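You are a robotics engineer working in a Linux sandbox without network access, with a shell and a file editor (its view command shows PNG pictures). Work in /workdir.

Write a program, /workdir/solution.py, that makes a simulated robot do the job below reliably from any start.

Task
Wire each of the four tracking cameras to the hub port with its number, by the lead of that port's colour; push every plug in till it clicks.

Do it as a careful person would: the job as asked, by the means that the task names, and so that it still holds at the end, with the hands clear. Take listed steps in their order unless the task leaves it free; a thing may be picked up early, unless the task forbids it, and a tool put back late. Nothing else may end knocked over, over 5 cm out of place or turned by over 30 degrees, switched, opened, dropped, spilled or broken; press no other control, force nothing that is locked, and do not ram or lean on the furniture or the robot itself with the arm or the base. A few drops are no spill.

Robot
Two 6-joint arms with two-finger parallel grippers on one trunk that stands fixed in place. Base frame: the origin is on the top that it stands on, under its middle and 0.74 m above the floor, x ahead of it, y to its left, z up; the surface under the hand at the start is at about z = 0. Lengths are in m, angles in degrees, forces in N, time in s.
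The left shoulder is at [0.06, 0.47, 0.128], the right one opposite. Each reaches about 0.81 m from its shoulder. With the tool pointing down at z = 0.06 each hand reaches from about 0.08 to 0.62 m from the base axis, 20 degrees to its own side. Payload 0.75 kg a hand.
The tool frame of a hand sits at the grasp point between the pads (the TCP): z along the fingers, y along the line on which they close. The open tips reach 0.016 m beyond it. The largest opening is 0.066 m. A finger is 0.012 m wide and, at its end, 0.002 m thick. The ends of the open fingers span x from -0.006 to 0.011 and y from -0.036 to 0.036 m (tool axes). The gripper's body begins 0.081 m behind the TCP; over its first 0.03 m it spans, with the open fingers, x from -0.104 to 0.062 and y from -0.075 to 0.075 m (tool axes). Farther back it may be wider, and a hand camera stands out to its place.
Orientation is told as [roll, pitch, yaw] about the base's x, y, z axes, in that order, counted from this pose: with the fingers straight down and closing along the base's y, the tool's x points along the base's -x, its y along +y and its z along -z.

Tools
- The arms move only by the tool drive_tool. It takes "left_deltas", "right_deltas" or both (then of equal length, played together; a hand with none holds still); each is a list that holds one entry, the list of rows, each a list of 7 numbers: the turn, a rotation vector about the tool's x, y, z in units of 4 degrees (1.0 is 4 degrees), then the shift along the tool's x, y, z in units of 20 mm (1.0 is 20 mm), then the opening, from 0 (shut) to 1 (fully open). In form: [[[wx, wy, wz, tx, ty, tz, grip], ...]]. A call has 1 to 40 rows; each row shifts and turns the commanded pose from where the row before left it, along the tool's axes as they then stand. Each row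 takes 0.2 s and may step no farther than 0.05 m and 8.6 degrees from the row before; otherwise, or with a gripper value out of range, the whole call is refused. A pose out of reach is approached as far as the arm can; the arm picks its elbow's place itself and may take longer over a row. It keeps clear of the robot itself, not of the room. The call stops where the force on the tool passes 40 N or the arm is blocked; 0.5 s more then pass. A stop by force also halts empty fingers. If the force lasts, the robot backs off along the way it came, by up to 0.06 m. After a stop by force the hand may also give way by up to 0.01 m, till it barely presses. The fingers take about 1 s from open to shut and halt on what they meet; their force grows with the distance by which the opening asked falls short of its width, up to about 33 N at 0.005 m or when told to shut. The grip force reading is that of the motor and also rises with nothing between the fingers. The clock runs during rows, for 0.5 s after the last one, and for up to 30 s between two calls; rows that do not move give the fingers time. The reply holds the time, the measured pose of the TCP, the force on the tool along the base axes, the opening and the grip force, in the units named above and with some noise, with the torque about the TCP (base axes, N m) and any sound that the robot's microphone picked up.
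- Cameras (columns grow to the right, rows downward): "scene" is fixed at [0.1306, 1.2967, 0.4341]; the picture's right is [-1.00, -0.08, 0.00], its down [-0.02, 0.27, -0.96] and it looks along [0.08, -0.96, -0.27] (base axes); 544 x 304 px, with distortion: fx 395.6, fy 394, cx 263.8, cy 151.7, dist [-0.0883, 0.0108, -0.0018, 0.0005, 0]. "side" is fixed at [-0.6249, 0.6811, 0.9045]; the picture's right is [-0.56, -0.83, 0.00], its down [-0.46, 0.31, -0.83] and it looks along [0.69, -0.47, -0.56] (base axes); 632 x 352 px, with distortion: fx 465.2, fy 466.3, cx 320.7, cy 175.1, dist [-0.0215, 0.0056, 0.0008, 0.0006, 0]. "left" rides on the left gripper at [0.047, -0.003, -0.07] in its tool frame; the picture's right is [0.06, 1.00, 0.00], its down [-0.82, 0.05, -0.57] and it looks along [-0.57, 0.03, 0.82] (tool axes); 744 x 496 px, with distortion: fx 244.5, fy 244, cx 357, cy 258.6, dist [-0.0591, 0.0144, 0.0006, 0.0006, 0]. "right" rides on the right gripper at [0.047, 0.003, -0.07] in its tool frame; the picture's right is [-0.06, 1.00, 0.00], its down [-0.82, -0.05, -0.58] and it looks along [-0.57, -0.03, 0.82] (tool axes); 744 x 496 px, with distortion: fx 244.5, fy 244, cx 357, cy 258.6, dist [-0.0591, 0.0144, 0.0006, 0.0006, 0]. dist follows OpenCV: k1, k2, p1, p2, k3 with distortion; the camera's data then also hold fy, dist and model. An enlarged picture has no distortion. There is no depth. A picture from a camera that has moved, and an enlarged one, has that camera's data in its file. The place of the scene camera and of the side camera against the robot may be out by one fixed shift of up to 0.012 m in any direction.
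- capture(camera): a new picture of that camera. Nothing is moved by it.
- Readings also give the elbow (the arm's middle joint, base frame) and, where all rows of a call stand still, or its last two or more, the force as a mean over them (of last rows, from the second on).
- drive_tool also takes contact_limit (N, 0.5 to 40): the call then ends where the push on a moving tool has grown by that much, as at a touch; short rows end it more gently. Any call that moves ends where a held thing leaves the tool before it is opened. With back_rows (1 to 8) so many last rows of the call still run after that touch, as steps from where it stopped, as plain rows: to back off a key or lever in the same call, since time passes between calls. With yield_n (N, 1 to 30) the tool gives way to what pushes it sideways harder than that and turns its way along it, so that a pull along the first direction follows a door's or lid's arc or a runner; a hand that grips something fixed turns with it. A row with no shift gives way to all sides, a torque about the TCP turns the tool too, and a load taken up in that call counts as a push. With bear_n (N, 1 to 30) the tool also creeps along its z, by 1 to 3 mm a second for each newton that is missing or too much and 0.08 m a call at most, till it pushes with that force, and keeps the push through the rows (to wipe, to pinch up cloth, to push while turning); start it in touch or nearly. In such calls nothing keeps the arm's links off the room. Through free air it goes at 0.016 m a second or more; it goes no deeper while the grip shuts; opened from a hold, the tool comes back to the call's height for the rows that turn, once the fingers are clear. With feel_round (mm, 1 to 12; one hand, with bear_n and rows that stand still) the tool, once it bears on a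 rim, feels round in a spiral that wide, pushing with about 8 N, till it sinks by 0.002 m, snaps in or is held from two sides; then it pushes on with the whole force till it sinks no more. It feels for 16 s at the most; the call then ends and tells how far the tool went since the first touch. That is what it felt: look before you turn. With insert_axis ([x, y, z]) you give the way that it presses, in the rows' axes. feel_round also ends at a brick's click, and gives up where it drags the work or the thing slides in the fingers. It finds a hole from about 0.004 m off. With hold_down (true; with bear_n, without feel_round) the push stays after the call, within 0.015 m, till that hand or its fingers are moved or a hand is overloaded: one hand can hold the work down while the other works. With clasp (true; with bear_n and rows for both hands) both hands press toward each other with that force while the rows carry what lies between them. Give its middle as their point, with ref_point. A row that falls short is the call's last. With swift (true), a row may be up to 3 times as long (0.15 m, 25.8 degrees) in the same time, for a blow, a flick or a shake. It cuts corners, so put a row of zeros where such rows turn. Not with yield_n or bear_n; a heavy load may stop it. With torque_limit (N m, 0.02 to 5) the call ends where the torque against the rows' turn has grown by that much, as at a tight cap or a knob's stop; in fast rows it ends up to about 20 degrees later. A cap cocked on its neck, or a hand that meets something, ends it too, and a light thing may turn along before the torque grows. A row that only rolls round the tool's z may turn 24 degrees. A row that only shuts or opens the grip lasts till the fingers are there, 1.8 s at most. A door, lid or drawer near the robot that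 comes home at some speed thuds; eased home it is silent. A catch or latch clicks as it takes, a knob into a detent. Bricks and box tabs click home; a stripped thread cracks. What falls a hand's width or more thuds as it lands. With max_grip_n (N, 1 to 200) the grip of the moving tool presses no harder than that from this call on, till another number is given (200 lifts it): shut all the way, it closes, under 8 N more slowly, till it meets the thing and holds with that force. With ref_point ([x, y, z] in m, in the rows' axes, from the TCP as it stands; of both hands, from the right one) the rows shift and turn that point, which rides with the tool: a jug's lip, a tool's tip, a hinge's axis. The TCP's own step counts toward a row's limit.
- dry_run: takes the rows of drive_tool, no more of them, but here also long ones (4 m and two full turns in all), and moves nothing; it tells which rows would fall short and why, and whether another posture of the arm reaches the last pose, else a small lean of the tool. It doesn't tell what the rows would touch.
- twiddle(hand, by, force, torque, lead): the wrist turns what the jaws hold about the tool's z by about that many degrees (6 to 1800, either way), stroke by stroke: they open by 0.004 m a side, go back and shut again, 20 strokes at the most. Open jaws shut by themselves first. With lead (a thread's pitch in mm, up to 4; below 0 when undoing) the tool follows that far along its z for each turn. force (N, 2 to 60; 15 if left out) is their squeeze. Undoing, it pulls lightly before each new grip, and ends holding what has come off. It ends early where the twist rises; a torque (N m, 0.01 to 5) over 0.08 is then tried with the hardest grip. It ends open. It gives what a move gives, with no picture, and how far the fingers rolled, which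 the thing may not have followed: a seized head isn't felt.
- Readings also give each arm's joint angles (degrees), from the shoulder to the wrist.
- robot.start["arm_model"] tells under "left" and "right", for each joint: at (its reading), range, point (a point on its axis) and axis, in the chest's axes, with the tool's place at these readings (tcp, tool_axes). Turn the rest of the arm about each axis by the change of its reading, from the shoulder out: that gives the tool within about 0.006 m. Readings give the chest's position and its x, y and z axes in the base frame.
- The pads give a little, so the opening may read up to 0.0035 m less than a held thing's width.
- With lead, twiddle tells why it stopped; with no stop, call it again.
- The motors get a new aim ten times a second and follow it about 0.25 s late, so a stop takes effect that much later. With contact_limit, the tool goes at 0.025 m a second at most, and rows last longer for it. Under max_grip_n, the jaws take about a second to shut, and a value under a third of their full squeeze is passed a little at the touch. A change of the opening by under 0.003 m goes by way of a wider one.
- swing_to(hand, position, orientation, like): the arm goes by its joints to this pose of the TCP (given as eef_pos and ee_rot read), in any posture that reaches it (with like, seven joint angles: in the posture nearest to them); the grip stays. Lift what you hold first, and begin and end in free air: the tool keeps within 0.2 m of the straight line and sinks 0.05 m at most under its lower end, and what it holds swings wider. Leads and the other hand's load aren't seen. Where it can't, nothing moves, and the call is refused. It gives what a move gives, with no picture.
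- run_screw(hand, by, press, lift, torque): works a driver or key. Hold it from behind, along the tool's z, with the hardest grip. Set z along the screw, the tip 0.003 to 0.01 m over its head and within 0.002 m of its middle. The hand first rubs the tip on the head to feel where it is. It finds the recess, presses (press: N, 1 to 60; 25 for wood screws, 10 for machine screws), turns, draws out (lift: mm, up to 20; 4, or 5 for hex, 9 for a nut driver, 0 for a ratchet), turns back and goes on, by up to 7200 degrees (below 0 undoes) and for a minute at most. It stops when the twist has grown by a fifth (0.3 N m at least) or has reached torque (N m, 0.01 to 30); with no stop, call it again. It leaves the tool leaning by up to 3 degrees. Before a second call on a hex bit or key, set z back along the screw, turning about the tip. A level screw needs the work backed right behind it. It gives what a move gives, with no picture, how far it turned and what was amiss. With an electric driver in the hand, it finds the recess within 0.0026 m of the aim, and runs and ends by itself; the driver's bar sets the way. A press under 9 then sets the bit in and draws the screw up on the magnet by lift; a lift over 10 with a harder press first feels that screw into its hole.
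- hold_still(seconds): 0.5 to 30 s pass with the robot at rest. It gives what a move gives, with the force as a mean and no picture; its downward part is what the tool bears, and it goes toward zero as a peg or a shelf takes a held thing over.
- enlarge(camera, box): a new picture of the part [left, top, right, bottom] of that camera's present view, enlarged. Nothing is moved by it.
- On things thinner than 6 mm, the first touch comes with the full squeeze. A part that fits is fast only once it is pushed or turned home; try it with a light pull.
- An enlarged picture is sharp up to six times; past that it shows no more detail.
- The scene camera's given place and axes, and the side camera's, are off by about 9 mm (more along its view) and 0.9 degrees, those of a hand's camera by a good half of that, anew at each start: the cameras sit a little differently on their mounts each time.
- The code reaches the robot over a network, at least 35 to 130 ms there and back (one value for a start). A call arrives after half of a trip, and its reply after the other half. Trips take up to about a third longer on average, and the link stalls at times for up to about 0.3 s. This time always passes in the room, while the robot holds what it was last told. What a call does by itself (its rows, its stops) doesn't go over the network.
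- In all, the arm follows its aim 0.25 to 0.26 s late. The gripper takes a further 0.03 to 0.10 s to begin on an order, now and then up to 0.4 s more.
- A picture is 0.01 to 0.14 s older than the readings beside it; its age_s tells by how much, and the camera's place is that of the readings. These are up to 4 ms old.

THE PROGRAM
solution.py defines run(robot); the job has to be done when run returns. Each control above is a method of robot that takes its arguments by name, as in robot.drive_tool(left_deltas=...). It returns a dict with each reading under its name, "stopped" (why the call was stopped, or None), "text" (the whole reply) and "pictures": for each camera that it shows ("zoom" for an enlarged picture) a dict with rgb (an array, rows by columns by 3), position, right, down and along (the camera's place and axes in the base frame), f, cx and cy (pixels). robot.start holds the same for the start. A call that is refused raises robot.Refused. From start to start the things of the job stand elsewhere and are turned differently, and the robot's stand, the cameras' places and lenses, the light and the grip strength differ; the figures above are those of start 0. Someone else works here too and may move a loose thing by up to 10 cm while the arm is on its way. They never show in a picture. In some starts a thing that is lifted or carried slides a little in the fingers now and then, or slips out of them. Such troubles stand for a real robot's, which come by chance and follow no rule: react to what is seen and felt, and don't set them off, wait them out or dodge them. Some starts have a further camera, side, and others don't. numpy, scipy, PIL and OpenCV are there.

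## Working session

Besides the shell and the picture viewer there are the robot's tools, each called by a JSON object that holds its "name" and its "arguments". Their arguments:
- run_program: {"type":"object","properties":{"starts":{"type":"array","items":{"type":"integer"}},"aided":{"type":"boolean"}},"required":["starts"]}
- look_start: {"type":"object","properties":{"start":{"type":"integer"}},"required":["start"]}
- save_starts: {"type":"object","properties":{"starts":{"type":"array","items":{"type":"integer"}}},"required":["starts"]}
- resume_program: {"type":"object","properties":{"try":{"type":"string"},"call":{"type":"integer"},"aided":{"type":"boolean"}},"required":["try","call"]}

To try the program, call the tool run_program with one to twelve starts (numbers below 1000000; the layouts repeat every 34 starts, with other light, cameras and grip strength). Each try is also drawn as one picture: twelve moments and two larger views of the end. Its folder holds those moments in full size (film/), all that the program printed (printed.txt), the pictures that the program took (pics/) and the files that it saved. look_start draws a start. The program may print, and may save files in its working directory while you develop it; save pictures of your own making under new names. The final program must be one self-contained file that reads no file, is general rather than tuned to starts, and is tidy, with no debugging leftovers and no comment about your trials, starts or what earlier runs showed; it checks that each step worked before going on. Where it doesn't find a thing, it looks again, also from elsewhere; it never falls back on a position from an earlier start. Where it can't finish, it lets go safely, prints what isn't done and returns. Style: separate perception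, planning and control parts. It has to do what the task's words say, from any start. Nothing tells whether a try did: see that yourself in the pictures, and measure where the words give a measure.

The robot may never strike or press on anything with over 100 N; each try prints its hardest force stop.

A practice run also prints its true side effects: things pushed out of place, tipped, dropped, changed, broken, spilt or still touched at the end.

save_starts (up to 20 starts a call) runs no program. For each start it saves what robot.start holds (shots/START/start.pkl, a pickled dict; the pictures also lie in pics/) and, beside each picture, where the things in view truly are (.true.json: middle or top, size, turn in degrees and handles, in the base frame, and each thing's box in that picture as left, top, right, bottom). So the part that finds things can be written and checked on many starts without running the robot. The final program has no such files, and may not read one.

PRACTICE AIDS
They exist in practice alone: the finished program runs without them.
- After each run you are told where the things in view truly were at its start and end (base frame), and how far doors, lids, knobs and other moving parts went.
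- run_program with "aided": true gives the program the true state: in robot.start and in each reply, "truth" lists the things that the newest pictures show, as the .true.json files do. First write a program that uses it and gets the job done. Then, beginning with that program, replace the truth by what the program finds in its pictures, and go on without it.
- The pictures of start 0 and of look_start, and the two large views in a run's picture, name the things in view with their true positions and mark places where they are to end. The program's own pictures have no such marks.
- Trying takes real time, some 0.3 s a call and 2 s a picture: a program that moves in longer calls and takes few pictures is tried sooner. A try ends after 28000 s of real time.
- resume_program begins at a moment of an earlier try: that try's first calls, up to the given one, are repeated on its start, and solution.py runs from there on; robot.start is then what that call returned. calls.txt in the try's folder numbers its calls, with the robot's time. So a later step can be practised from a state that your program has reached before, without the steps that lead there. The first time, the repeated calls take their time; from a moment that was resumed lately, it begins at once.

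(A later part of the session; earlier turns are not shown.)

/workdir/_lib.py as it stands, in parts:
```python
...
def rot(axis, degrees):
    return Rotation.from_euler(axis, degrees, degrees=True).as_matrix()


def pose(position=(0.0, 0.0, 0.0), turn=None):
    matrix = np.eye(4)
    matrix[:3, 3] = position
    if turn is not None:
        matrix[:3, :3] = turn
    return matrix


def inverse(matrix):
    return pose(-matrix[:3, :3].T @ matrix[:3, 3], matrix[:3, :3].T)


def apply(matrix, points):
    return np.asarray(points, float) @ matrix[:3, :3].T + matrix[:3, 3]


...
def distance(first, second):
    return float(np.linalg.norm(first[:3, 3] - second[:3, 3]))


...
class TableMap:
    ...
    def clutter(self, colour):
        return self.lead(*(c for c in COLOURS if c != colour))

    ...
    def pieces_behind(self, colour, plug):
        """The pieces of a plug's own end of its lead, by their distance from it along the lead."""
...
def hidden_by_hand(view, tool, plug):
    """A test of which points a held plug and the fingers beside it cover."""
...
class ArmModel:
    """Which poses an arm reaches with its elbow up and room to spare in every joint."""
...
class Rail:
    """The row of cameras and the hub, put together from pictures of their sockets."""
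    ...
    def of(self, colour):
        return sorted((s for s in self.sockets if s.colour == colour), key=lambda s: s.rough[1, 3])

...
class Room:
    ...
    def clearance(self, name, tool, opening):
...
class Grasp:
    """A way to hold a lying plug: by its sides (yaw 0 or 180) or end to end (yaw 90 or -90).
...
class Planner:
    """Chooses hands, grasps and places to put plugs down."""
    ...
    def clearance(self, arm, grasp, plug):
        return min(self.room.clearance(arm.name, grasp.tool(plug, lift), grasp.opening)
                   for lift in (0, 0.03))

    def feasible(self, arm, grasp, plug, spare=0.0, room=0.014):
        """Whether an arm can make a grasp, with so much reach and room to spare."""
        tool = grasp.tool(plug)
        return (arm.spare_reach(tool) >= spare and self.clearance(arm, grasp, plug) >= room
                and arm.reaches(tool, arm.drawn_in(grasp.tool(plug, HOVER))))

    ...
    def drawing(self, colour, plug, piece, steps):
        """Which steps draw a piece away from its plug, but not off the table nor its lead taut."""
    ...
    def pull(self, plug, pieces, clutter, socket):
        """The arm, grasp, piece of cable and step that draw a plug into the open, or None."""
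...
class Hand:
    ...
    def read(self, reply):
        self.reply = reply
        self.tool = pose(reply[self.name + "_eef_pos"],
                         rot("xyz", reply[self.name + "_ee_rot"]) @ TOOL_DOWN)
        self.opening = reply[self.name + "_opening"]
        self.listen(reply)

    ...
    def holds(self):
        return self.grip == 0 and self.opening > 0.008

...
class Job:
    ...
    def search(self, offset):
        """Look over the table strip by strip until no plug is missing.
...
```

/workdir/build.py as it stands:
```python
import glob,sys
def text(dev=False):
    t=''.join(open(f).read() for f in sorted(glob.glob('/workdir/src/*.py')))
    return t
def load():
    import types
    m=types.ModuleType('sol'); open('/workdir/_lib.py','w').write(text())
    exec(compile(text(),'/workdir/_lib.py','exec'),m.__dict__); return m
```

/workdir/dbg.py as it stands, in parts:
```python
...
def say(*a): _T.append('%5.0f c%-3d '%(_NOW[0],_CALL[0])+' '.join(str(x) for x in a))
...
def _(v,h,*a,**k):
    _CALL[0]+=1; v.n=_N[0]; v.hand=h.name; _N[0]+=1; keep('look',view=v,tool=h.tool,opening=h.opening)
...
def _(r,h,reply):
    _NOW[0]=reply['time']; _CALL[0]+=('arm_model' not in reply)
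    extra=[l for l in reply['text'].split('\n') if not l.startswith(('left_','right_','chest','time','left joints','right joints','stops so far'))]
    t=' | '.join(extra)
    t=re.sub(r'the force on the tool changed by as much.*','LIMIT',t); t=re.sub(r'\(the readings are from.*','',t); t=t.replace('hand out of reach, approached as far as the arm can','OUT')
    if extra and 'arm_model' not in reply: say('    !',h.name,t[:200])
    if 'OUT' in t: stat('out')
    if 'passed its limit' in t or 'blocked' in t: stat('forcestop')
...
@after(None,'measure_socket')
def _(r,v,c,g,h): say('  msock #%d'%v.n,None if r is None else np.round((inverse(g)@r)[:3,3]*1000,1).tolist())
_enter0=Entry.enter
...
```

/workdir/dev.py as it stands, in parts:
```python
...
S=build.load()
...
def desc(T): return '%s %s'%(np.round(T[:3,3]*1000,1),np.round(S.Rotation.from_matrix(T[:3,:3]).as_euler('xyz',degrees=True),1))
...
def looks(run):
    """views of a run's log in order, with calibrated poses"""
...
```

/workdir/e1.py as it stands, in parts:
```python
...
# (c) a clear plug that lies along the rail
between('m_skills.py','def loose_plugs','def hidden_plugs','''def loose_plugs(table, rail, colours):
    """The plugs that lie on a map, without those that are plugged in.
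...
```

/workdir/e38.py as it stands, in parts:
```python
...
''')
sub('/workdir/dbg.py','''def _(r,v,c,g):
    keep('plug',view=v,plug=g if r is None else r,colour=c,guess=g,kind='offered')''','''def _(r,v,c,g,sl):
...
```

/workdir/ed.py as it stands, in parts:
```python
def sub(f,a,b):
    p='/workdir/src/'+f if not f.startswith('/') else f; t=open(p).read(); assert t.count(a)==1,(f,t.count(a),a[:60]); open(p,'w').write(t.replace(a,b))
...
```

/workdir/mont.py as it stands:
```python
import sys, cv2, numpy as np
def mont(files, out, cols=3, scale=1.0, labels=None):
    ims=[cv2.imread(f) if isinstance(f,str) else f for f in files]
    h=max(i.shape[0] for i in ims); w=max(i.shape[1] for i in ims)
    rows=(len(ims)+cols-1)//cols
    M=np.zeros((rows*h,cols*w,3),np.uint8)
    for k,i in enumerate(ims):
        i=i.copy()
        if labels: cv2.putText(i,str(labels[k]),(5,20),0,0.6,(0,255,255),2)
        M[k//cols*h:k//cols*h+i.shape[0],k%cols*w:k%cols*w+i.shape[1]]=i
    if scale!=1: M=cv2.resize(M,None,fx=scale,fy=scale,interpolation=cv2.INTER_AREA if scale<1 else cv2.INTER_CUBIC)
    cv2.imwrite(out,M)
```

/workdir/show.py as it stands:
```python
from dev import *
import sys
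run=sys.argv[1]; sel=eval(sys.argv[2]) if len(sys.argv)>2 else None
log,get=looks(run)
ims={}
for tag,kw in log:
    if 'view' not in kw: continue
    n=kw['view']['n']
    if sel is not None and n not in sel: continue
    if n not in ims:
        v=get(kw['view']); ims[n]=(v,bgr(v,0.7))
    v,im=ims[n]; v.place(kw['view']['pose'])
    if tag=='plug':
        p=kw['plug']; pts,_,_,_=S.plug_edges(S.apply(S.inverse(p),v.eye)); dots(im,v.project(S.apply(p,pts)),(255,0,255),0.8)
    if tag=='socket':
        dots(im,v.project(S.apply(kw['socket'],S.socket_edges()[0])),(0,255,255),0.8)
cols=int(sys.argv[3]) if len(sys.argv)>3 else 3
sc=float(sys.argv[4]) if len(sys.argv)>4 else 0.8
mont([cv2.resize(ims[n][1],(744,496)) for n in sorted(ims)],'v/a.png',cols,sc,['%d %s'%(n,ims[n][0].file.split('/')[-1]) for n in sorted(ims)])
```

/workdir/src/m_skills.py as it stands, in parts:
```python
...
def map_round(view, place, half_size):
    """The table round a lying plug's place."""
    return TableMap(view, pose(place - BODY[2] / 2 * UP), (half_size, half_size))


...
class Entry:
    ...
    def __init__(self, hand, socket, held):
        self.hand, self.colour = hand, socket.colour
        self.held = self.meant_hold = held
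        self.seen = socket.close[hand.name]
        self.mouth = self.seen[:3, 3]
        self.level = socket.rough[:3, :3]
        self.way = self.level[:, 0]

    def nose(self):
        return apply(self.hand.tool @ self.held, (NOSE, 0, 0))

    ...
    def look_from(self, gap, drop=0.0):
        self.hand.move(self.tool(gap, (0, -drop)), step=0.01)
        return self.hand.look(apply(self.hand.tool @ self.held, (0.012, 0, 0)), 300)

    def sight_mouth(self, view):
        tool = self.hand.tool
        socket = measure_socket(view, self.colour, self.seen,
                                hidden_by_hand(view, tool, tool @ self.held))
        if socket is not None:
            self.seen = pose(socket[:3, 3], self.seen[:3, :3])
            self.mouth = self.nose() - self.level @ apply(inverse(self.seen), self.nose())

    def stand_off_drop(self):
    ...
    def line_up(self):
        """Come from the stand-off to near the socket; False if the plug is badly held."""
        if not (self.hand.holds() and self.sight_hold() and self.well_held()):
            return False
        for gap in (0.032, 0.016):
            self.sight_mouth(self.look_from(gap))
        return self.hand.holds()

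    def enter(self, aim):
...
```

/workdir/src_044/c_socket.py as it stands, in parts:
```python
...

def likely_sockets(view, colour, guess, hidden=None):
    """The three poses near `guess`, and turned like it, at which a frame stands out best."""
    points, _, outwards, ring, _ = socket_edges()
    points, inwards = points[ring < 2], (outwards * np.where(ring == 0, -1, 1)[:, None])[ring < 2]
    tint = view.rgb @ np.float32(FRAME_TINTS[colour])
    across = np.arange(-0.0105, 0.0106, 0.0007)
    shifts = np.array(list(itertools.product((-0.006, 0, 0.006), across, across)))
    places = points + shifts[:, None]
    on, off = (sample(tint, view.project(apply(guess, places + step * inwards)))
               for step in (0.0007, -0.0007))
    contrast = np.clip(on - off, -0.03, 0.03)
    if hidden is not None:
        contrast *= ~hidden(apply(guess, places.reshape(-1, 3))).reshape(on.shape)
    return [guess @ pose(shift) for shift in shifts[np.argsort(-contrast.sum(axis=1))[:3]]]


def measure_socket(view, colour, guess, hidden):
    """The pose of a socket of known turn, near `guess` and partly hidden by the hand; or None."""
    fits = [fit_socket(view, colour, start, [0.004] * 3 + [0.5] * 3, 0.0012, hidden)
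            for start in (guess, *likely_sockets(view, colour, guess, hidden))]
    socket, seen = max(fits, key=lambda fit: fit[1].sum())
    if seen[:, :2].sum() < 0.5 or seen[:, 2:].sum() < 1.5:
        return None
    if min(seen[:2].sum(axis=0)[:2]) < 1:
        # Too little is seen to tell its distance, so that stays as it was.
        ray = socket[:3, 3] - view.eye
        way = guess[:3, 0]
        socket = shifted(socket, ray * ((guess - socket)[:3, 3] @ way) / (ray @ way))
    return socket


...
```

```bash
cd /workdir && grep -v "sockets #\|msock\|sight True\|held #" runs/046_start3426/trace.txt | awk '$1>420' | grep -v "loose #.* \[\]" | cut -c1-200 | head -130
```

```text
  425 c335   loose #89 [('r', 0.94, 148, -149, -83)]
  425 c335   lying #89 red [150.2, -145.6, 10.5] [-4, -1, -86] 0.86
  426 c337   loose #90 [('r', 0.94, 154, -136, -82)]
  426 c337   lying #90 red [155.4, -139.5, 7.1] [-5, -1, -86] 0.84
  432 c341     ! left stopped in row 4 (left hand): LIMIT
  432 c341   closed in True [3.5, 1.8, 6.4]
  433 c342   shut 0.016
  450 c359   enter True 8 [-5.0, 0.5, 0.4] [-1.1, 0.6, -0.0] [-0.8, 0.1, -0.2] [1.2, -1.8, -0.0] [4.5, -2.3, 0.0]
  454 c360     ! left the left tool went since the first touch: [0.0061, -0.0006, -0.0012] | heard: snap | stopped in row 2 (left hand): it sank and bears again, or is held from two sides; the command
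  454 c360   bear 16 4 [2.8, -4.3, 1.7] spare 162
  454 c360   home True [11.7, -3.8, -1.7]
  456 c363 TASK green socket y 436 plug [308.8, 275.6, 7.5] [0, 0, 95] gap 43 tries 0 
  456 c363  shift ('left', 'grasp(-90,28,0)', '[240.0, 280.0, 7.5] [0, 0, 95]')
  456 c363  take left grasp(-90,28,0) clear 37
  461 c367   loose #97 [('g', 0.79, 323, 486, 68)]
  461 c367 TASK red socket y 308 plug [192.6, 484.8, 7.5] [0, 0, 92] gap 141 tries 0 
  461 c369  shift None
  464 c396  pull 23 None
  464 c396 TASK red socket y 308 plug [358.4, 396.0, 7.5] [0, 0, -171] gap -16 tries 1 
  464 c396  shift None
  469 c398  pull 4 None
  469 c398 TASK green socket y 436 plug [323.3, 486.6, 7.5] [0, 0, 68] gap 10 tries 1 
  469 c398  shift ('left', 'grasp(-90,28,0)', '[240.0, 300.0, 7.5] [0, 0, 68]')
  469 c398  take left grasp(-90,28,0) clear -1
  472 c400   loose #100 [('g', 0.85, 374, 502, 73)]
  472 c400   lying #100 green [374.1, 502.4, 7.5] [-5, 3, 68] 0.81
  472 c400 TASK green socket y 436 plug [374.1, 502.4, 7.5] [-5, 3, 68] gap -41 tries 2 
  472 c400  shift None
  476 c402  pull 50 None
  481 c404   loose #102 [('g', 0.81, 324, 484, 67)]
  483 c406   loose #103 [('g', 0.92, 312, 492, 67)]
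  496 c415   loose #107 [('r', 0.69, 407, -93, 30)]
  524 c432   loose #114 [('r', 1.0, 225, 547, 116)]
  524 c432 SEARCHED []
  524 c432 TASK red socket y 308 plug [225.5, 547.1, 7.5] [0, 0, 116] gap 102 tries 2 
  527 c436 TASK red socket y 308 plug [225.5, 547.1, 7.5] [0, 0, 116] gap 102 tries 2 
  527 c438  take left grasp(0,19,9) clear 23
  533 c440   loose #117 [('r', 1.0, 230, 564, 117)]
  533 c440   lying #117 red [227.8, 569.6, 0.7] [1, 2, 118] 0.86
  536 c443   loose #118 [('r', 1.0, 228, 574, 118)]
  536 c443   lying #118 red [229.1, 573.4, 1.9] [1, 2, 118] 0.84
  540 c446     ! left stopped in row 3 (left hand): LIMIT
  540 c446   closed in True [2.0, -0.5, 1.8]
  541 c447   shut 0.0161
  558 c463   enter True 7 [-6.5, 0.7, 0.2] [-2.5, 1.1, 0.6] [1.2, -0.3, 0.4] [2.9, -1.3, -0.8] [4.9, -1.5, -0.7]
  563 c464     ! left the left tool went since the first touch: [0.0059, -0.0003, -0.0002] | heard: snap | stopped in row 2 (left hand): it sank and bears again, or is held from two sides; the command
  563 c464   bear 16 5 [1.0, -0.5, 0.1] spare 262
  563 c464   home True [13.3, -2.9, -1.5]
  565 c467 TASK green socket y 436 plug [312.1, 492.7, 7.5] [0, 0, 68] gap 21 tries 3 
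  565 c467  shift ('left', 'grasp(-90,28,0)', '[240.0, 300.0, 7.5] [0, 0, 68]')
  565 c467  take left grasp(-90,28,0) clear 9
  568 c469   loose #124 [('g', 0.85, 377, 501, 73)]
  568 c469   lying #124 green [375.2, 501.9, 9.6] [-9, 4, 68] 0.82
  568 c469 TASK green socket y 436 plug [375.2, 501.9, 9.6] [-9, 4, 68] gap -42 tries 4 
  568 c469  shift None
  572 c471  pull 47 None
  578 c473   loose #126 [('g', 0.8, 323, 491, 67)]
  581 c475   loose #127 [('g', 0.82, 319, 497, 66)]
  636 c510 SEARCHED ['green']
  636 c510 TASK green socket y 436 plug [319.8, 497.5, 7.5] [0, 0, 67] gap 13 tries 5 
  636 c510  shift ('left', 'grasp(-90,28,0)', '[240.0, 300.0, 7.5] [0, 0, 67]')
  639 c511  take left grasp(-90,28,0) clear 5
  642 c513   loose #143 [('g', 0.85, 379, 501, 73)]
  642 c513   lying #143 green [375.1, 502.4, 11.2] [2, 3, 69] 0.79
  642 c513 TASK green socket y 436 plug [375.1, 502.4, 11.2] [2, 3, 69] gap -42 tries 6 
  642 c513  shift None
  645 c515  pull 47 None
  651 c517   loose #145 [('g', 0.78, 323, 488, 68)]
  653 c519   loose #146 [('g', 0.79, 316, 495, 67)]
  696 c545   loose #157 [('g', 0.85, 371, 489, 69)]
  696 c545 SEARCHED []
  696 c545 TASK green socket y 436 plug [371.2, 489.8, 7.5] [0, 0, 70] gap -37 tries 7 
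  696 c545  shift None
  698 c547  pull 39 None
  703 c549   loose #159 [('g', 0.79, 324, 483, 69)]
  705 c551   loose #160 [('g', 0.93, 312, 493, 67)]
  705 c551 SEARCHED []
  705 c551 TASK green socket y 436 plug [312.9, 493.9, 7.5] [0, 0, 68] gap 20 tries 8 
  705 c551  shift ('left', 'grasp(-90,28,0)', '[240.0, 300.0, 7.5] [0, 0, 68]')
  705 c551  take left grasp(-90,28,0) clear 8
  708 c553   loose #161 [('g', 0.85, 378, 502, 73)]
  708 c553   lying #161 green [376.4, 502.8, 9.1] [-6, 3, 68] 0.81
  708 c553 TASK green socket y 436 plug [376.4, 502.8, 9.1] [-6, 3, 68] gap -43 tries 9 
  708 c553  shift None
  712 c555  pull 49 None
  718 c557   loose #163 [('g', 0.8, 323, 491, 68)]
  721 c559   loose #164 [('g', 0.83, 320, 498, 67)]
  721 c559 SEARCHED []
  721 c559 TASK green socket y 436 plug [320.1, 498.3, 7.5] [0, 0, 68] gap 12 tries 10 
  721 c559  shift ('left', 'grasp(-90,28,0)', '[240.0, 300.0, 7.5] [0, 0, 68]')
  721 c559  take left grasp(-90,28,0) clear 6
  725 c561   loose #165 [('g', 0.85, 379, 502, 73)]
  725 c561   lying #165 green [375.6, 502.8, 10.9] [-1, 4, 68] 0.79
  725 c561 TASK green socket y 436 plug [375.6, 502.8, 10.9] [-1, 4, 68] gap -42 tries 11 
  725 c561  shift None
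  729 c563  pull 43 None
  734 c565   loose #167 [('g', 0.81, 324, 489, 67)]
  736 c567   loose #168 [('g', 0.8, 316, 495, 67)]
  779 c593   loose #179 [('g', 0.85, 371, 490, 69)]
  779 c593 SEARCHED []
  779 c593 TASK green socket y 436 plug [371.1, 490.4, 7.5] [0, 0, 69] gap -37 tries 12 
  779 c593  shift None
  781 c595  pull 45 None
  786 c597   loose #181 [('g', 0.8, 324, 484, 67)]
  788 c599   loose #182 [('g', 0.93, 311, 493, 67)]
  788 c599 SEARCHED []
  788 c599 TASK green socket y 436 plug [311.8, 493.7, 7.5] [0, 0, 68] gap 21 tries 13 
  788 c599  shift ('left', 'grasp(-90,28,0)', '[240.0, 300.0, 7.5] [0, 0, 68]')
  788 c599  take left grasp(-90,28,0) clear 9
  791 c601   loose #183 [('g', 0.85, 379, 502, 72)]
  791 c601   lying #183 green [377.1, 502.8, 9.5] [-3, 3, 68] 0.81
  791 c601 TASK green socket y 436 plug [377.1, 502.8, 9.5] [-3, 3, 68] gap -44 tries 14 
  791 c601  shift None
  794 c603  pull 51 None
  800 c605   loose #185 [('g', 0.79, 323, 491, 67)]
  803 c607   loose #186 [('g', 0.82, 319, 498, 67)]
  858 c642 SEARCHED ['green']
  858 c642 TASK green socket y 436 plug [319.7, 498.2, 7.5] [0, 0, 68] gap 13 tries 15 
  858 c642  shift ('left', 'grasp(-90,28,0)', '[240.0, 300.0, 7.5] [0, 0, 68]')
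  861 c643  take left grasp(-90,28,0) clear 6
  864 c645   loose #202 [('g', 0.85, 379, 501, 72)]
  864 c645   lying #202 green [375.7, 502.1, 10.4] [3, 3, 69] 0.79
  864 c645 TASK green socket y 436 plug [375.7, 502.1, 10.4] [3, 3, 69] gap -42 tries 16 
  864 c645  shift None
  867 c647  pull 43 None
  872 c649   loose #204 [('g', 0.79, 323, 488, 68)]
  874 c651   loose #205 [('g', 0.79, 316, 495, 67)]
  918 c677   loose #216 [('g', 0.85, 371, 489, 68)]
  918 c677 SEARCHED []
  918 c677 TASK green socket y 436 plug [371.6, 489.9, 7.5] [0, 0, 69] gap -37 tries 17 
```

```bash
cd /workdir && grep -n "sockets #" runs/046_start6829/trace.txt | grep "'y'" | head; grep "msock\|sight True" runs/046_start6829/trace.txt | awk '$1>560' | grep -B1 "410.0, -330" | grep -c None;  grep "msock\|sight True" runs/046_start6829/trace.txt | awk '$1>560' | grep ", -3[0-9][0-9]\.[0-9], " | cut -c1-150 | awk 'NR%8==1' | head -12; python3 show.py runs/046_start6829 '[60,61,62,71,72,73]' 3 0.7; cp v/a.png v/a1.png; grep -v "sockets #\|msock\|sight True" runs/046_start6819/trace.txt | grep -v "loose #\|piece #" | awk '$1>330' | grep "TASK blue\|HANDED\|handover\|offered\|FAILED\|thud\|lined\|home\|set down\|pull\|closed in F\|STILL\|SEAT\|short" | cut -c1-170 | head -120
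```

```text
3:    8 c8     sockets #2 [('r', 400, 71, 30), ('r', 407, 209, 29), ('y', 396, 22, 31), ('g', 417, 338, 27), ('g', 392, -26, 32), ('b', 386, -73, 34), ('b', 377, -210, 36)]
4:   13 c10    sockets #3 [('r', 400, 108, 40), ('y', 429, -307, 31), ('y', 402, 57, 40), ('g', 404, 8, 39), ('b', 404, -42, 41), ('b', 417, -177, 36)]
61:  128 c98    sockets #28 [('y', 417, 28, 34)]
160:  294 c208   sockets #60 [('y', 409, -330, 24)]
81
  563 c381   sight True off [-35.9, -8.9, 2.5] sock [409.7, -324.5, 17.7] [-3, 2, 0] held [-1.0, -0.1, 13.6] [180, -27, -180]
  783 c521   sight True off [-59.5, 0.3, -0.2] sock [410.0, -330.4, 24.9] [-3, 2, 0] held [0.7, 0.0, 11.9] [-180, -5, -180]
  874 c590   sight True off [-16.5, -0.5, -0.2] sock [410.0, -330.4, 24.9] [-3, 2, 0] held [0.2, 0.0, 13.2] [-179, -26, 179]
  992 c654   sight True off [-60.9, 1.3, -0.7] sock [410.0, -330.4, 24.9] [-3, 2, 0] held [1.7, 0.0, 12.1] [-180, -10, 180]
 1087 c727   sight True off [-16.1, -0.9, -0.5] sock [410.0, -330.4, 24.9] [-3, 2, 0] held [-1.7, -0.1, 14.0] [-180, -26, 180]
 1206 c810   sight True off [-54.3, 1.3, 0.9] sock [410.0, -330.4, 24.9] [-3, 2, 0] held [-0.0, 0.1, 13.4] [-179, -26, 179]
 1317 c872   sight True off [-60.4, 0.0, 10.6] sock [410.0, -330.4, 24.9] [-3, 2, 0] held [4.4, 0.1, 11.4] [-180, -3, -180]
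 1425 c942   sight True off [-32.5, 1.1, -0.1] sock [410.0, -330.4, 24.9] [-3, 2, 0] held [0.3, -0.1, 13.2] [-179, -26, -180]
 1538 c1004   sight True off [-59.5, -3.0, -0.1] sock [410.0, -330.4, 24.9] [-3, 2, 0] held [1.8, 0.0, 11.4] [-180, 0, -180]
 1642 c1072   sight True off [-32.4, 0.1, 0.7] sock [410.0, -330.4, 24.9] [-3, 2, 0] held [1.7, 0.0, 12.7] [-179, -25, -180]
 1752 c1132   sight True off [-60.4, -0.3, -0.4] sock [410.0, -330.4, 24.9] [-3, 2, 0] held [3.0, 0.0, 11.9] [-180, -9, -180]
 1862 c1204   sight True off [-35.1, -2.2, -2.3] sock [410.0, -330.4, 24.9] [-3, 2, 0] held [0.4, 0.0, 13.2] [-180, -26, 180]
  352 c278   set down [184.7, -10.5, 28.2] [180, -17, 19]
  352 c278 TASK blue socket y -67 plug [192.0, -8.0, 7.5] [0, 0, 109] gap 167 tries 3 
  363 c282 TASK blue socket y -67 plug [192.0, -8.0, 7.5] [0, 0, 109] gap 167 tries 3 
  394 c304   set down [234.9, -140.3, 24.4] [180, 28, -176]
  420 c320     ! move short left [285.0, -13.3, 70.6] [-178, 24, -179] wanted [280.5, -7.8, 45.5] [-177, 21, -179]
  428 c328   set down [224.5, -16.6, 19.8] [-180, 25, -180]
  436 c335   closed in False [-0.1, -1.0, 18.3]
  463 c361   home True [14.3, -1.2, -1.9]
  516 c400 TASK blue socket y -67 plug [78.1, 15.6, 7.5] [0, 0, -144] gap 281 tries 4 
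  527 c406   closed in False [11.4, -4.1, 25.5]
  527 c406 TASK blue socket y -67 plug [68.0, 16.4, 6.4] [-15, -8, -132] gap 291 tries 5 
  546 c419   GRIP FAILED
  575 c441   set down [107.0, -201.9, 16.0] [180, 25, 99]
  620 c475   home True [14.2, -1.5, -1.0]
  622 c478 TASK blue socket y -67 plug [78.2, 20.6, 13.3] [90, 0, -136] gap 281 tries 6 
  637 c484 TASK blue socket y -203 plug [118.0, -398.0, 7.5] [0, 0, 0] gap 241 tries 0 hidden
  640 c486  pull 0 None
  702 c524 TASK blue socket y -67 plug [26.3, 77.1, 7.5] [0, 0, -121] gap 332 tries 7 
  709 c528  pull 26 ('left', 'grasp(0,-10,0)', '[42.1, 116.0, 3.0] [0, 0, 62]', [-0.03, 0.13, 0.0])
  720 c536   pull caught True
  728 c542   set down [27.2, 237.5, 25.9] [-180, -11, -120]
  733 c544 TASK blue socket y -203 plug [134.7, -408.0, 7.5] [0, 0, 0] gap 224 tries 1 hidden
  742 c547  pull 0 None
  742 c547 TASK blue socket y -67 plug [17.9, 239.9, 7.5] [0, 0, -140] gap 341 tries 8 
  752 c551 TASK blue socket y -67 plug [31.5, 232.3, 20.7] [73, 24, -127] gap 327 tries 9 
  752 c551  handover ('left', 'grasp(180,28,0)', '[260.0, 120.0, 110.0] [-30, 0, 150]')
  799 c572   offered #161 None
  824 c577   HANDED False
  829 c582   set down [18.8, 223.2, 26.1] [157, 40, -143]
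  829 c582 TASK blue socket y -67 plug [27.2, 242.1, 14.8] [71, 22, -128] gap 331 tries 10 
  829 c583  handover ('left', 'grasp(180,28,0)', '[260.0, 120.0, 110.0] [-30, 0, 150]')
  866 c602   offered #165 [26.0, 16.1, -35.6] [0, -4, -1]
  870 c604   offered #166 None
  874 c606     ! move short right [252.5, 68.4, 156.5] [-146, 25, -15] wanted [262.2, 61.2, 180.1] [-144, 25, -15]
  893 c609   HANDED False
  898 c614   set down [9.3, 237.3, 24.4] [148, 37, 180]
  898 c614 TASK blue socket y -67 plug [25.6, 251.8, 11.3] [57, 18, -159] gap 333 tries 11 
  898 c615  handover ('left', 'grasp(180,28,0)', '[260.0, 120.0, 110.0] [-30, 0, 150]')
  900 c617 TASK blue socket y -67 plug [29.3, 275.2, 4.1] [-77, 11, 169] gap 329 tries 12 
  900 c619  handover None
  930 c639   set down [211.3, 91.0, 29.1] [180, 42, -34]
  930 c639 TASK blue socket y -67 plug [204.0, 96.0, 7.5] [0, 0, 56] gap 155 tries 13 
  945 c644 TASK blue socket y -67 plug [205.3, 147.0, 7.5] [0, 0, 61] gap 153 tries 14 
  948 c646 TASK blue socket y -67 plug [223.6, 154.1, 2.6] [-64, 1, 57] gap 135 tries 15 
  948 c646  handover None
  976 c666   set down [240.0, -7.7, 28.2] [180, -17, 90]
  976 c666 TASK blue socket y -67 plug [240.0, 0.0, 7.5] [0, 0, 0] gap 119 tries 16 
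  984 c669 TASK blue socket y -67 plug [240.6, 23.5, 19.4] [-35, -31, -27] gap 118 tries 17 
 1004 c675   closed in False [4.3, 0.7, 20.1]
 1004 c675 TASK blue socket y -67 plug [210.4, 19.5, -0.4] [1, 1, -50] gap 148 tries 18 
 1064 c703   home False [18.2, 1.8, 4.5]
 1070 c709   lined False
 1079 c717   set down [233.7, -62.8, 19.8] [-180, 25, -180]
 1079 c717 TASK blue socket y -67 plug [239.8, -62.8, 7.5] [0, 0, 0] gap 119 tries 19 
 1081 c718     ! right heard: thud
 1144 c759 TASK blue socket y -67 plug [239.2, -64.7, 7.5] [0, 0, -75] gap 120 tries 20 
 1207 c800 TASK blue socket y -67 plug [238.2, -63.2, 7.5] [0, 0, -75] gap 121 tries 21 
 1279 c842 TASK blue socket y -67 plug [239.1, -65.2, 7.5] [0, 0, -75] gap 120 tries 22 
 1288 c847   closed in False [2.9, -4.7, 9.2]
 1288 c847 TASK blue socket y -67 plug [247.0, -50.1, 15.2] [88, -3, -74] gap 112 tries 23 
 1302 c852  pull 21 ('left', 'grasp(180,-10,0)', '[127.3, -17.8, 3.0] [0, 0, 135]', [-0.05, 0.18, 0.0])
 1313 c860   pull caught True
 1322 c866   set down [78.4, 168.0, 28.2] [180, -10, 127]
 1325 c868 TASK blue socket y -67 plug [144.6, 64.3, 7.5] [0, 0, -107] gap 214 tries 24 
 1331 c871 TASK blue socket y -67 plug [154.5, 69.9, 13.8] [-90, -5, -107] gap 204 tries 25 
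 1331 c872  handover ('left', 'grasp(180,28,0)', '[260.0, 120.0, 110.0] [-30, 0, 150]')
 1374 c891   offered #254 None
 1398 c896   HANDED False
 1403 c901   set down [144.3, 60.6, 18.8] [-180, 28, -108]
 1403 c901 TASK blue socket y -67 plug [149.9, 77.9, 5.7] [88, -4, -108] gap 209 tries 26 
 1403 c902  handover ('left', 'grasp(180,15,0)', '[200.0, 120.0, 110.0] [-30, 0, 150]')
 1406 c904 TASK blue socket y -67 plug [147.5, 79.1, 8.4] [45, -4, -79] gap 211 tries 27 
 1406 c905  handover ('left', 'grasp(180,28,0)', '[260.0, 120.0, 110.0] [-30, 0, 150]')
 1414 c910   closed in False [15.3, -2.9, 24.4]
 1414 c910 TASK blue socket y -67 plug [150.0, 76.8, 12.7] [46, -5, -78] gap 209 tries 28 
 1414 c911  handover ('left', 'grasp(180,28,0)', '[260.0, 120.0, 110.0] [-30, 0, 150]')
 1417 c913 TASK blue socket y -67 plug [145.2, 84.0, 4.4] [46, -2, 95] gap 214 tries 29 
 1421 c915     ! left left OUT: row 7 (row 7: joint 5 at its end (1 is at the shoulder); short by 0.002 m and 5.0 degrees)
 1425 c916     ! move short left [179.4, 47.2, 95.5] [-176, 22, -170] wanted [169.6, 86.2, 94.3] [180, 40, 5]
 1425 c917 TASK blue socket y -67 plug [147.7, 79.6, 9.6] [46, 0, -78] gap 211 tries 30 
 1430 c920  pull 35 ('left', 'grasp(0,25,0)', '[48.0, 100.7, 3.0] [0, 0, -173]', [-0.12, 0.12, 0.0])
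 1444 c928   pull caught True
 1452 c934   set down [-55.2, 220.6, 32.3] [179, 25, 3]
 1458 c936 TASK blue socket y -67 plug [56.9, 6.9, 7.5] [0, 0, -87] gap 302 tries 31 
 1467 c942  pull 27 ('left', 'grasp(180,25,-15)', '[63.3, 53.4, 3.0] [0, 0, 82]', [0.13, 0.13, 0.0])
 1480 c953   pull caught True
 1490 c959   set down [213.2, 192.7, 30.7] [-163, 24, 89]
 1494 c961 TASK blue socket y -67 plug [215.4, 123.9, 7.5] [0, 0, -59] gap 143 tries 32 
 1515 c979   set down [185.8, 84.0, 19.8] [180, 25, 180]
 1515 c979 TASK blue socket y -67 plug [192.0, 84.0, 7.5] [0, 0, 0] gap 167 tries 33 
 1523 c982 TASK blue socket y -67 plug [206.8, 80.5, -1.4] [-11, -1, -33] gap 152 tries 34 
 1530 c986   closed in False [-6.3, -0.4, 28.5]
 1530 c986 TASK blue socket y -67 plug [206.4, 80.1, -2.0] [-11, -5, -34] gap 152 tries 35 
 1532 c988 TASK blue socket y -67 plug [211.7, 78.5, -10.3] [-5, -9, -35] gap 147 tries 36 
 1562 c1008     ! move short left [208.4, -73.8, 45.3] [178, 25, -180] wanted [205.1, -80.6, 69.7] [-180, 25, -180]
 1562 c1008   set down [213.8, -80.0, 19.8] [180, 25, 180]
 1562 c1008 TASK blue socket y -67 plug [220.0, -80.0, 7.5] [0, 0, 0] gap 139 tries 37 
 1606 c1034 TASK blue socket y -203 plug [202.5, -93.1, 7.5] [0, 0, -53] gap 156 tries 2 
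 1613 c1038 TASK blue socket y -203 plug [202.5, -93.1, 7.5] [0, 0, -53] gap 156 tries 2 
 1621 c1042 TASK blue socket y -67 plug [63.1, 158.1, 7.5] [0, 0, -22] gap 296 tries 38 
 1628 c1046 TASK blue socket y -67 plug [66.2, 168.9, 3.2] [-89, 1, -23] gap 293 tries 39 
 1628 c1047  handover ('left', 'grasp(180,28,0)', '[200.0, -120.0, 110.0] [60, 0, 30]')
 1655 c1064   offered #299 [34.3, -7.6, -30.5] [-2, -5, 3]
 1658 c1066   offered #300 [-0.0, -1.1, 12.6] [8, -5, 1]
 1661 c1068   offered #301 [8.2, -0.9, 4.3] [1, -7, 1]
 1691 c1079   HANDED True
 1697 c1086   lined False
 1706 c1094     ! move short right [225.8, -70.8, 51.7] [-178, 24, 180] wanted [222.7, -56.8, 75.3] [179, 25, -180]
 1706 c1094   set down [233.7, -62.8, 19.8] [-180, 25, -180]
 2165 c1395 SEAT #434 green -8 0.6
 2167 c1397 SEAT #435 yellow 42 1.0
 2169 c1399 SEAT #436 red 93 1.0
 2172 c1401 SEAT #437 red 232 1.0
 2174 c1403 SEAT #438 green 363 0.4
 2179 c1406   STILL EMPTY
 3060 c1978 SEAT #680 green -8 0.8
 3062 c1980 SEAT #681 yellow 42 0.9
 3064 c1982 SEAT #682 red 93 1.0
 3066 c1984 SEAT #683 red 232 0.9
 3068 c1986 SEAT #684 green 363 0.4
```

View /workdir/v/a1.png

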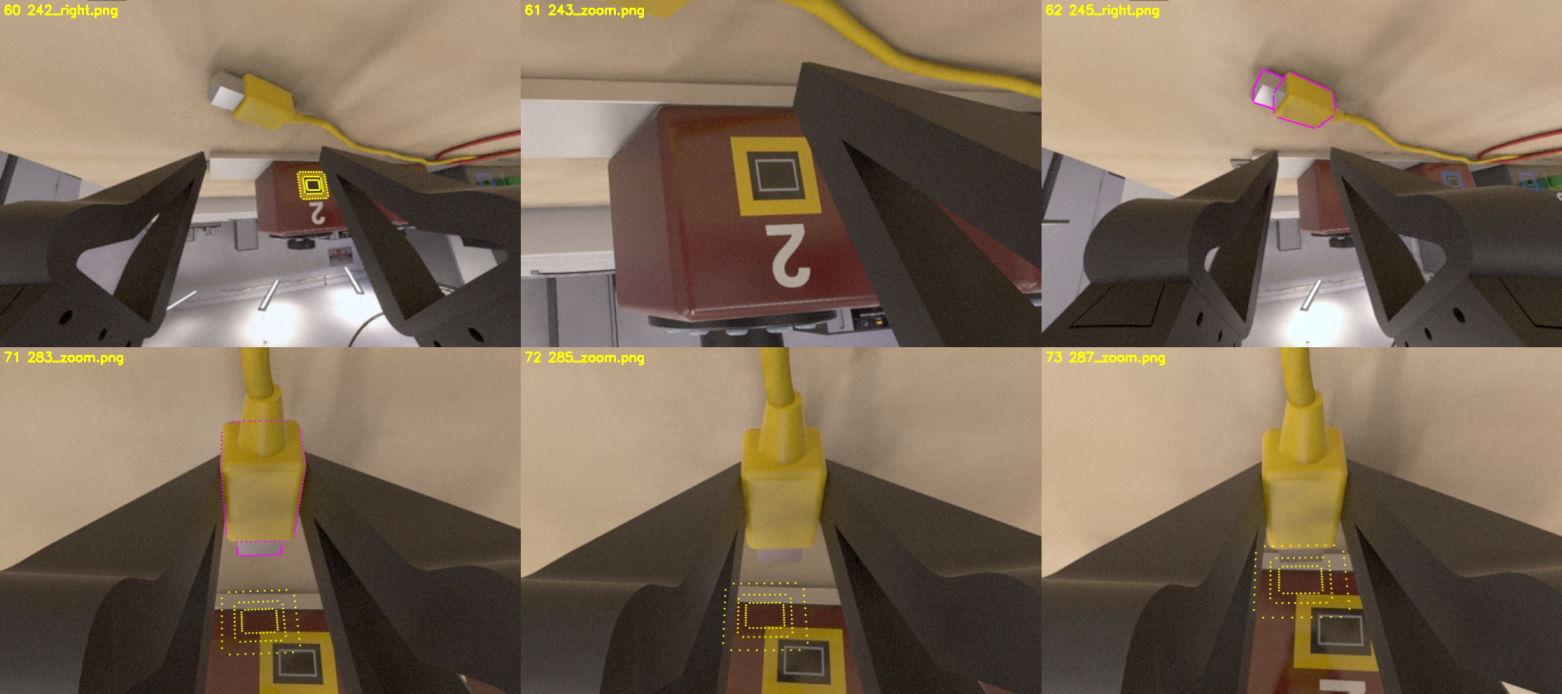

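```bash
cd /workdir && sed -n 30,50p dev.py && cat show.py | head -30 && grep -c "msock.*None" runs/046_*/trace.txt; python3 show.py runs/046_start3426 '[100,101,126]' 3 0.7; cp v/a.png v/a1.png; grep -v "sockets #" runs/046_start6819/trace.txt | awk '$1>1035 && $1<1145' | cut -c1-160 | grep -v "loose #.* \[\]" | head -50; grep "loose #" runs/046_start6819/trace.txt | awk '$1>1706' | grep -v "\[\]" | head -10; grep "loose #" runs/046_start6819/trace.txt | awk '$1>1706' | head -3
```

```text
    import re
    files=sorted((f for f in glob.glob(f'{run}/pics/*.png') if not f.split('/')[-1].startswith('000')),key=lambda f:int(f.split('/')[-1].split('_')[0]))
    log=pickle.load(open(f'{run}/log.pkl','rb'))
    files=files[len(files)-sum(t=='look' for t,_ in log):]
    def get(d):
        v=view(files[d['n']],d['hand']); v.place(d['pose']); v.file=files[d['n']]; v.hand=d['hand']; return v
    return log,get
from dev import *
import sys
run=sys.argv[1]; sel=eval(sys.argv[2]) if len(sys.argv)>2 else None
log,get=looks(run)
ims={}
for tag,kw in log:
    if 'view' not in kw: continue
    n=kw['view']['n']
    if sel is not None and n not in sel: continue
    if n not in ims:
        v=get(kw['view']); ims[n]=(v,bgr(v,0.7))
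    v,im=ims[n]; v.place(kw['view']['pose'])
    if tag=='plug':
        p=kw['plug']; pts,_,_,_=S.plug_edges(S.apply(S.inverse(p),v.eye)); dots(im,v.project(S.apply(p,pts)),(255,0,255),0.8)
    if tag=='socket':
        dots(im,v.project(S.apply(kw['socket'],S.socket_edges()[0])),(0,255,255),0.8)
cols=int(sys.argv[3]) if len(sys.argv)>3 else 3
sc=float(sys.argv[4]) if len(sys.argv)>4 else 0.8
mont([cv2.resize(ims[n][1],(744,496)) for n in sorted(ims)],'v/a.png',cols,sc,['%d %s'%(n,ims[n][0].file.split('/')[-1]) for n in sorted(ims)])
runs/046_start3426/trace.txt:0
runs/046_start6806/trace.txt:0
runs/046_start6815/trace.txt:0
runs/046_start6817/trace.txt:0
runs/046_start6819/trace.txt:0
runs/046_start6826/trace.txt:0
runs/046_start6829/trace.txt:103
runs/046_start6860/trace.txt:0
 1041 c701   enter True 7 [-7.1, 0.5, -0.0] [-1.2, -0.5, 1.5] [0.3, -0.1, 0.9] [4.3, 0.3, 0.2] [4.3, 0.5, 0.2]
 1058 c702     ! right the right tool went since the first touch: [0.0049, -0.0023, 0.0024]
 1058 c702   bear 16 1 [-17.5, 1.7, -4.8] spare 103
 1064 c703     ! right the right tool went since the first touch: [0.0097, -0.0012, 0.0042] | stopped in row 2 (right hand): it sank and bears again, or is held
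 1064 c703   bear 22 1 [-2.3, -2.5, -0.6] spare 96
 1064 c703   home False [18.2, 1.8, 4.5]
 1070 c709   held #188 change [-17.0, 0.1, 9.9] [0, 28, 0]
 1070 c709   msock #188 [0.2, 0.4, -1.7]
 1070 c709   sight True off [-73.9, -0.6, -7.1] sock [377.1, -62.0, 26.5] [-2, 3, 0] held [10.9, 0.1, -2.3] [180, -53, -179]
 1070 c709   lined False
 1079 c717   set down [233.7, -62.8, 19.8] [-180, 25, -180]
 1079 c717 TASK blue socket y -67 plug [239.8, -62.8, 7.5] [0, 0, 0] gap 119 tries 19 
 1079 c717  take right grasp(0,25,0) clear 52
 1081 c718     ! right heard: thud
 1114 c738   loose #198 [('b', 0.99, 239, -64, -74)]
 1116 c740   loose #199 [('b', 0.85, 233, -57, -53)]
 1144 c759 SEARCHED ['blue']
 1144 c759 TASK blue socket y -67 plug [239.2, -64.7, 7.5] [0, 0, -75] gap 120 tries 20 
 1144 c759  take right grasp(0,25,0) clear 30
 1722 c1104   loose #309 [('b', 0.73, 213, -57, -26)]
 1724 c1106   loose #310 [('b', 0.75, 212, -64, -28)]
 1734 c1111   loose #312 [('b', 0.88, 223, -78, 9)]
 1736 c1113   loose #313 [('b', 0.84, 222, -74, 13)]
 1738 c1115   loose #314 [('b', 0.78, 213, -74, 109)]
 1786 c1147   loose #328 [('b', 0.85, 224, -84, 16)]
 1789 c1149   loose #329 [('b', 0.78, 220, -76, 19)]
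 1802 c1158   loose #333 [('b', 0.74, 223, -54, -6)]
 1834 c1178   loose #341 [('b', 0.84, 211, -56, -32)]
 1836 c1180   loose #342 [('b', 0.73, 209, -61, -32)]
 1712 c1097   loose #306 []
 1714 c1099   loose #307 []
 1716 c1101   loose #308 []
```

View /workdir/v/a1.png

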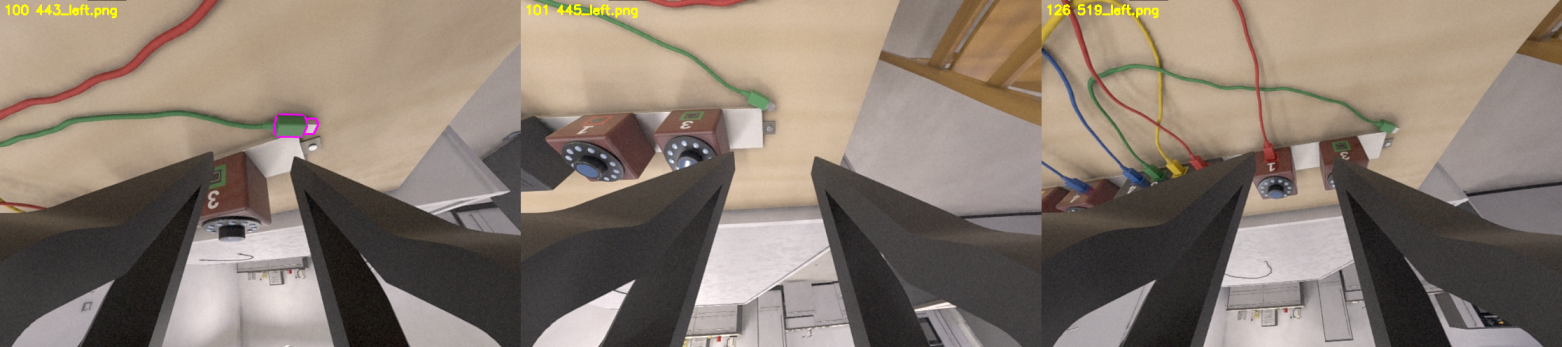

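```bash
cd /workdir && cat > e2.py <<'E'
from ed import *
sub('c_socket.py','''def likely_sockets(view, colour, guess, hidden=None):
    """The three poses near `guess`, and turned like it, at which a frame stands out best."""''','''def likely_sockets(view, colour, guess, hidden=None, slack=0.0105):
    """The three poses near `guess`, and turned like it, at which a frame stands out best."""''')
sub('c_socket.py','np.arange(-0.0105, 0.0106, 0.0007)','np.arange(-slack, slack + 0.0001, 0.0007)')
sub('c_socket.py','def measure_socket(view, colour, guess, hidden):','def measure_socket(view, colour, guess, hidden, slack):')
sub('c_socket.py','likely_sockets(view, colour, guess, hidden))]','likely_sockets(view, colour, guess, hidden, slack))]')
sub('m_skills.py','''        tool = self.hand.tool
        socket = measure_socket(view, self.colour, self.seen,
                                hidden_by_hand(view, tool, tool @ self.held))
        if socket is not None:
            self.seen = pose(socket[:3, 3], self.seen[:3, :3])
            self.mouth = self.nose() - self.level @ apply(inverse(self.seen), self.nose())
''','''        """Measure the socket past the plug; until it has been found once, also farther round."""
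        hidden = hidden_by_hand(view, self.hand.tool, self.hand.tool @ self.held)
        for slack in (0.0105,) if self.found else (0.0105, 0.0266):
            socket = measure_socket(view, self.colour, self.seen, hidden, slack)
            if socket is not None:
                self.found, self.seen = True, pose(socket[:3, 3], self.seen[:3, :3])
                self.mouth = self.nose() - self.level @ apply(inverse(self.seen), self.nose())
                break
''')
sub('m_skills.py','''        self.seen = socket.close[hand.name]
''','''        self.seen, self.found = socket.close[hand.name], False
''')
sub('m_skills.py','''"""Come from the stand-off to near the socket; False if the plug is badly held."""''','''"""Come near the socket; False if the plug is badly held or the socket isn't seen."""''')
sub('m_skills.py','''            self.sight_mouth(self.look_from(gap))
        return self.hand.holds()
''','''            self.sight_mouth(self.look_from(gap))
        return self.found and self.hand.holds()
''')
sub('/workdir/dbg.py','def _(r,v,c,g,h): say(\'  msock','def _(r,v,c,g,h,sl): say(\'  msock')
E
python3 e2.py; cat > t3.py <<'E'
from dev import *
import re,time
run='runs/046_start6829'
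log,get=looks(run)
tool=None;k=0
for i,(tag,kw) in enumerate(log):
    if tag=='look': tool=kw['tool']
    if tag=='plug' and kw['kind']=='held': held=S.inverse(tool)@kw['plug']
    if tag=='socket' and 'held' in dir() and kw['socket'][1,3]<-0.3 and kw['view']['n']>70:
        k+=1
        if k<7 or k%12==0:
            v=get(kw['view']); h=S.hidden_by_hand(v,tool,tool@held); t=time.time()
            r=S.measure_socket(v,'yellow',kw['socket'],h,0.0266)
            print(kw['view']['n'],desc(kw['socket']),None if r is None else np.round(r[:3,3]*1000,1),round(time.time()-t,2))
run='runs/046_start3426'
log,get=looks(run)
tr=open(run+'/trace.txt').read().split('\n')
eyes={kw['view']['n']:kw['view'] for t,kw in log if t=='look'}
pics=[]
for l in [l for l in tr if 'sockets #' in l][:2]:
    n=int(re.search('#(\\d+)',l)[1]); f=eval(l[l.index('['):])
    pics.append((eyes[n]['pose'][:3,3],[({c[0]:c for c in S.COLOURS}[a],S.pose(np.array(b)/1000)) for a,*b in f]))
rail=S.Rail(pics)
start=pickle.load(open('shots/3426/start.pkl','rb'))
pl=S.Planner(rail,[S.ArmModel(start,n) for n in S.HANDS],lambda a,t:True)
print([(s.colour,desc(s.rough)) for s in rail.of('green')])
rail.of('green')[0].filled=True
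v=get(eyes[101]); plug=S.pose((0.374,0.502,0.0075),S.rot('z',68))
t=S.map_round(v,plug[:3,3],0.25); ps=t.pieces_behind('green',plug)
steps=np.array([l*S.rot("z",y)[:,0] for y in range(0,360,15) for l in np.arange(0.07,0.2,0.02)])
for p in ps[::5]:
    g=S.Grasp(0,10,0,width=S.CABLE); a=pl.arms[0]
    print(desc(p),'draw',pl.drawing('green',plug,p,steps).sum(),'clear',round(pl.clearance(a,g,p),3),pl.feasible(a,g,p,room=0.025),round(S.distance(p,plug),2),round(S.distance(p,rail.of('green')[0].rough),2))
r=pl.pull(plug,ps,t.clutter('green'),rail.of('green')[1]); print(r and (desc(r[2]),r[3]))
E
python3 t3.py; grep "home True" -B12 runs/046_start3426/trace.txt | grep -c .; grep "TASK green" runs/046_start3426/trace.txt | head -5
```

```text
71 [ 410.  -330.4   24.9] [-3.   1.7  0.2] [ 423.  -315.6   36.5] 1.31
72 [ 410.  -330.4   24.9] [-3.   1.7  0.2] [ 422.8 -315.8   36.3] 0.8
73 [ 410.  -330.4   24.9] [-3.   1.7  0.2] [ 410.4 -318.4   41.3] 0.95
74 [ 410.  -330.4   24.9] [-3.   1.7  0.2] [ 422.1 -314.6   36.3] 0.86
75 [ 410.  -330.4   24.9] [-3.   1.7  0.2] None 0.88
104 [ 410.  -330.4   24.9] [-3.   1.7  0.2] [ 420.7 -313.8   36.2] 1.05
135 [ 410.  -330.4   24.9] [-3.   1.7  0.2] [ 410.3 -316.    39.2] 0.93
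156 [ 410.  -330.4   24.9] [-3.   1.7  0.2] [ 410.3 -314.2   38.4] 0.88
178 [ 410.  -329.6   26. ] [-3.   1.7  0.2] [ 410.  -329.6   26. ] 1.01
204 [ 409.9 -325.6   25.4] [-3.   1.7  0.2] [ 410.3 -315.8   39. ] 1.17
224 [ 410.  -330.4   24.9] [-3.   1.7  0.2] [ 410.3 -314.4   39. ] 1.11
250 [ 409.7 -320.4   18.3] [-3.   1.7  0.2] [ 420.8 -313.9   36.4] 1.25
270 [ 410.  -330.4   24.9] [-3.   1.7  0.2] [ 410.3 -316.1   39.1] 1.17
292 [ 410.  -330.4   24.9] [-3.   1.7  0.2] [ 410.4 -316.9   39.9] 0.98
313 [ 410.  -330.4   24.9] [-3.   1.7  0.2] None 1.05
[('green', '[376.  74.  24.] [0. 0. 5.]'), ('green', '[341. 436.  13.] [0. 0. 5.]')]
[364.8 461.7   3. ] [ 0.   0.  72.8] draw 63 clear -0.049 False 0.04 0.39
[358.  443.8   3. ] [ 0.   0.  62.9] draw 63 clear -0.046 False 0.06 0.37
[347.1 427.5   3. ] [ 0.   0.  51.2] draw 63 clear -0.037 False 0.08 0.36
[331.  406.6   3. ] [ 0.   0.  55.8] draw 63 clear -0.026 False 0.1 0.34
[321.9 389.3   3. ] [ 0.   0.  69.9] draw 63 clear -0.024 False 0.12 0.32
[311.6 357.2   3. ] [ 0.   0.  70.1] draw 56 clear -0.009 False 0.16 0.29
[301.9 331.6   3. ] [ 0.   0.  71.7] draw 56 clear -0.004 False 0.19 0.27
[294.8 309.3   3. ] [ 0.   0.  72.4] draw 56 clear -0.001 False 0.21 0.25
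[290.3 284.3   3. ] [ 0.   0.  88.4] draw 63 clear -0.004 False 0.23 0.23
[290.2 267.7   3. ] [ 0.   0.  89.3] draw 63 clear -0.001 False 0.25 0.21
None
111
  317 c260 TASK green socket y 74 plug [303.2, -372.4, 7.5] [0, 0, -87] gap 104 tries 0 
  342 c278 TASK green socket y 74 plug [212.0, -180.0, 4.6] [0, 0, -87] gap 178 tries 1 
  351 c282 TASK green socket y 74 plug [212.0, -180.0, 4.6] [0, 0, -87] gap 178 tries 1 
  356 c284 TASK green socket y 74 plug [201.5, -193.1, 5.0] [-6, 3, -72] gap 190 tries 2 
  381 c298 TASK green socket y 74 plug [229.1, 45.4, 0.4] [0, 0, 5] gap 142 tries 3 
```

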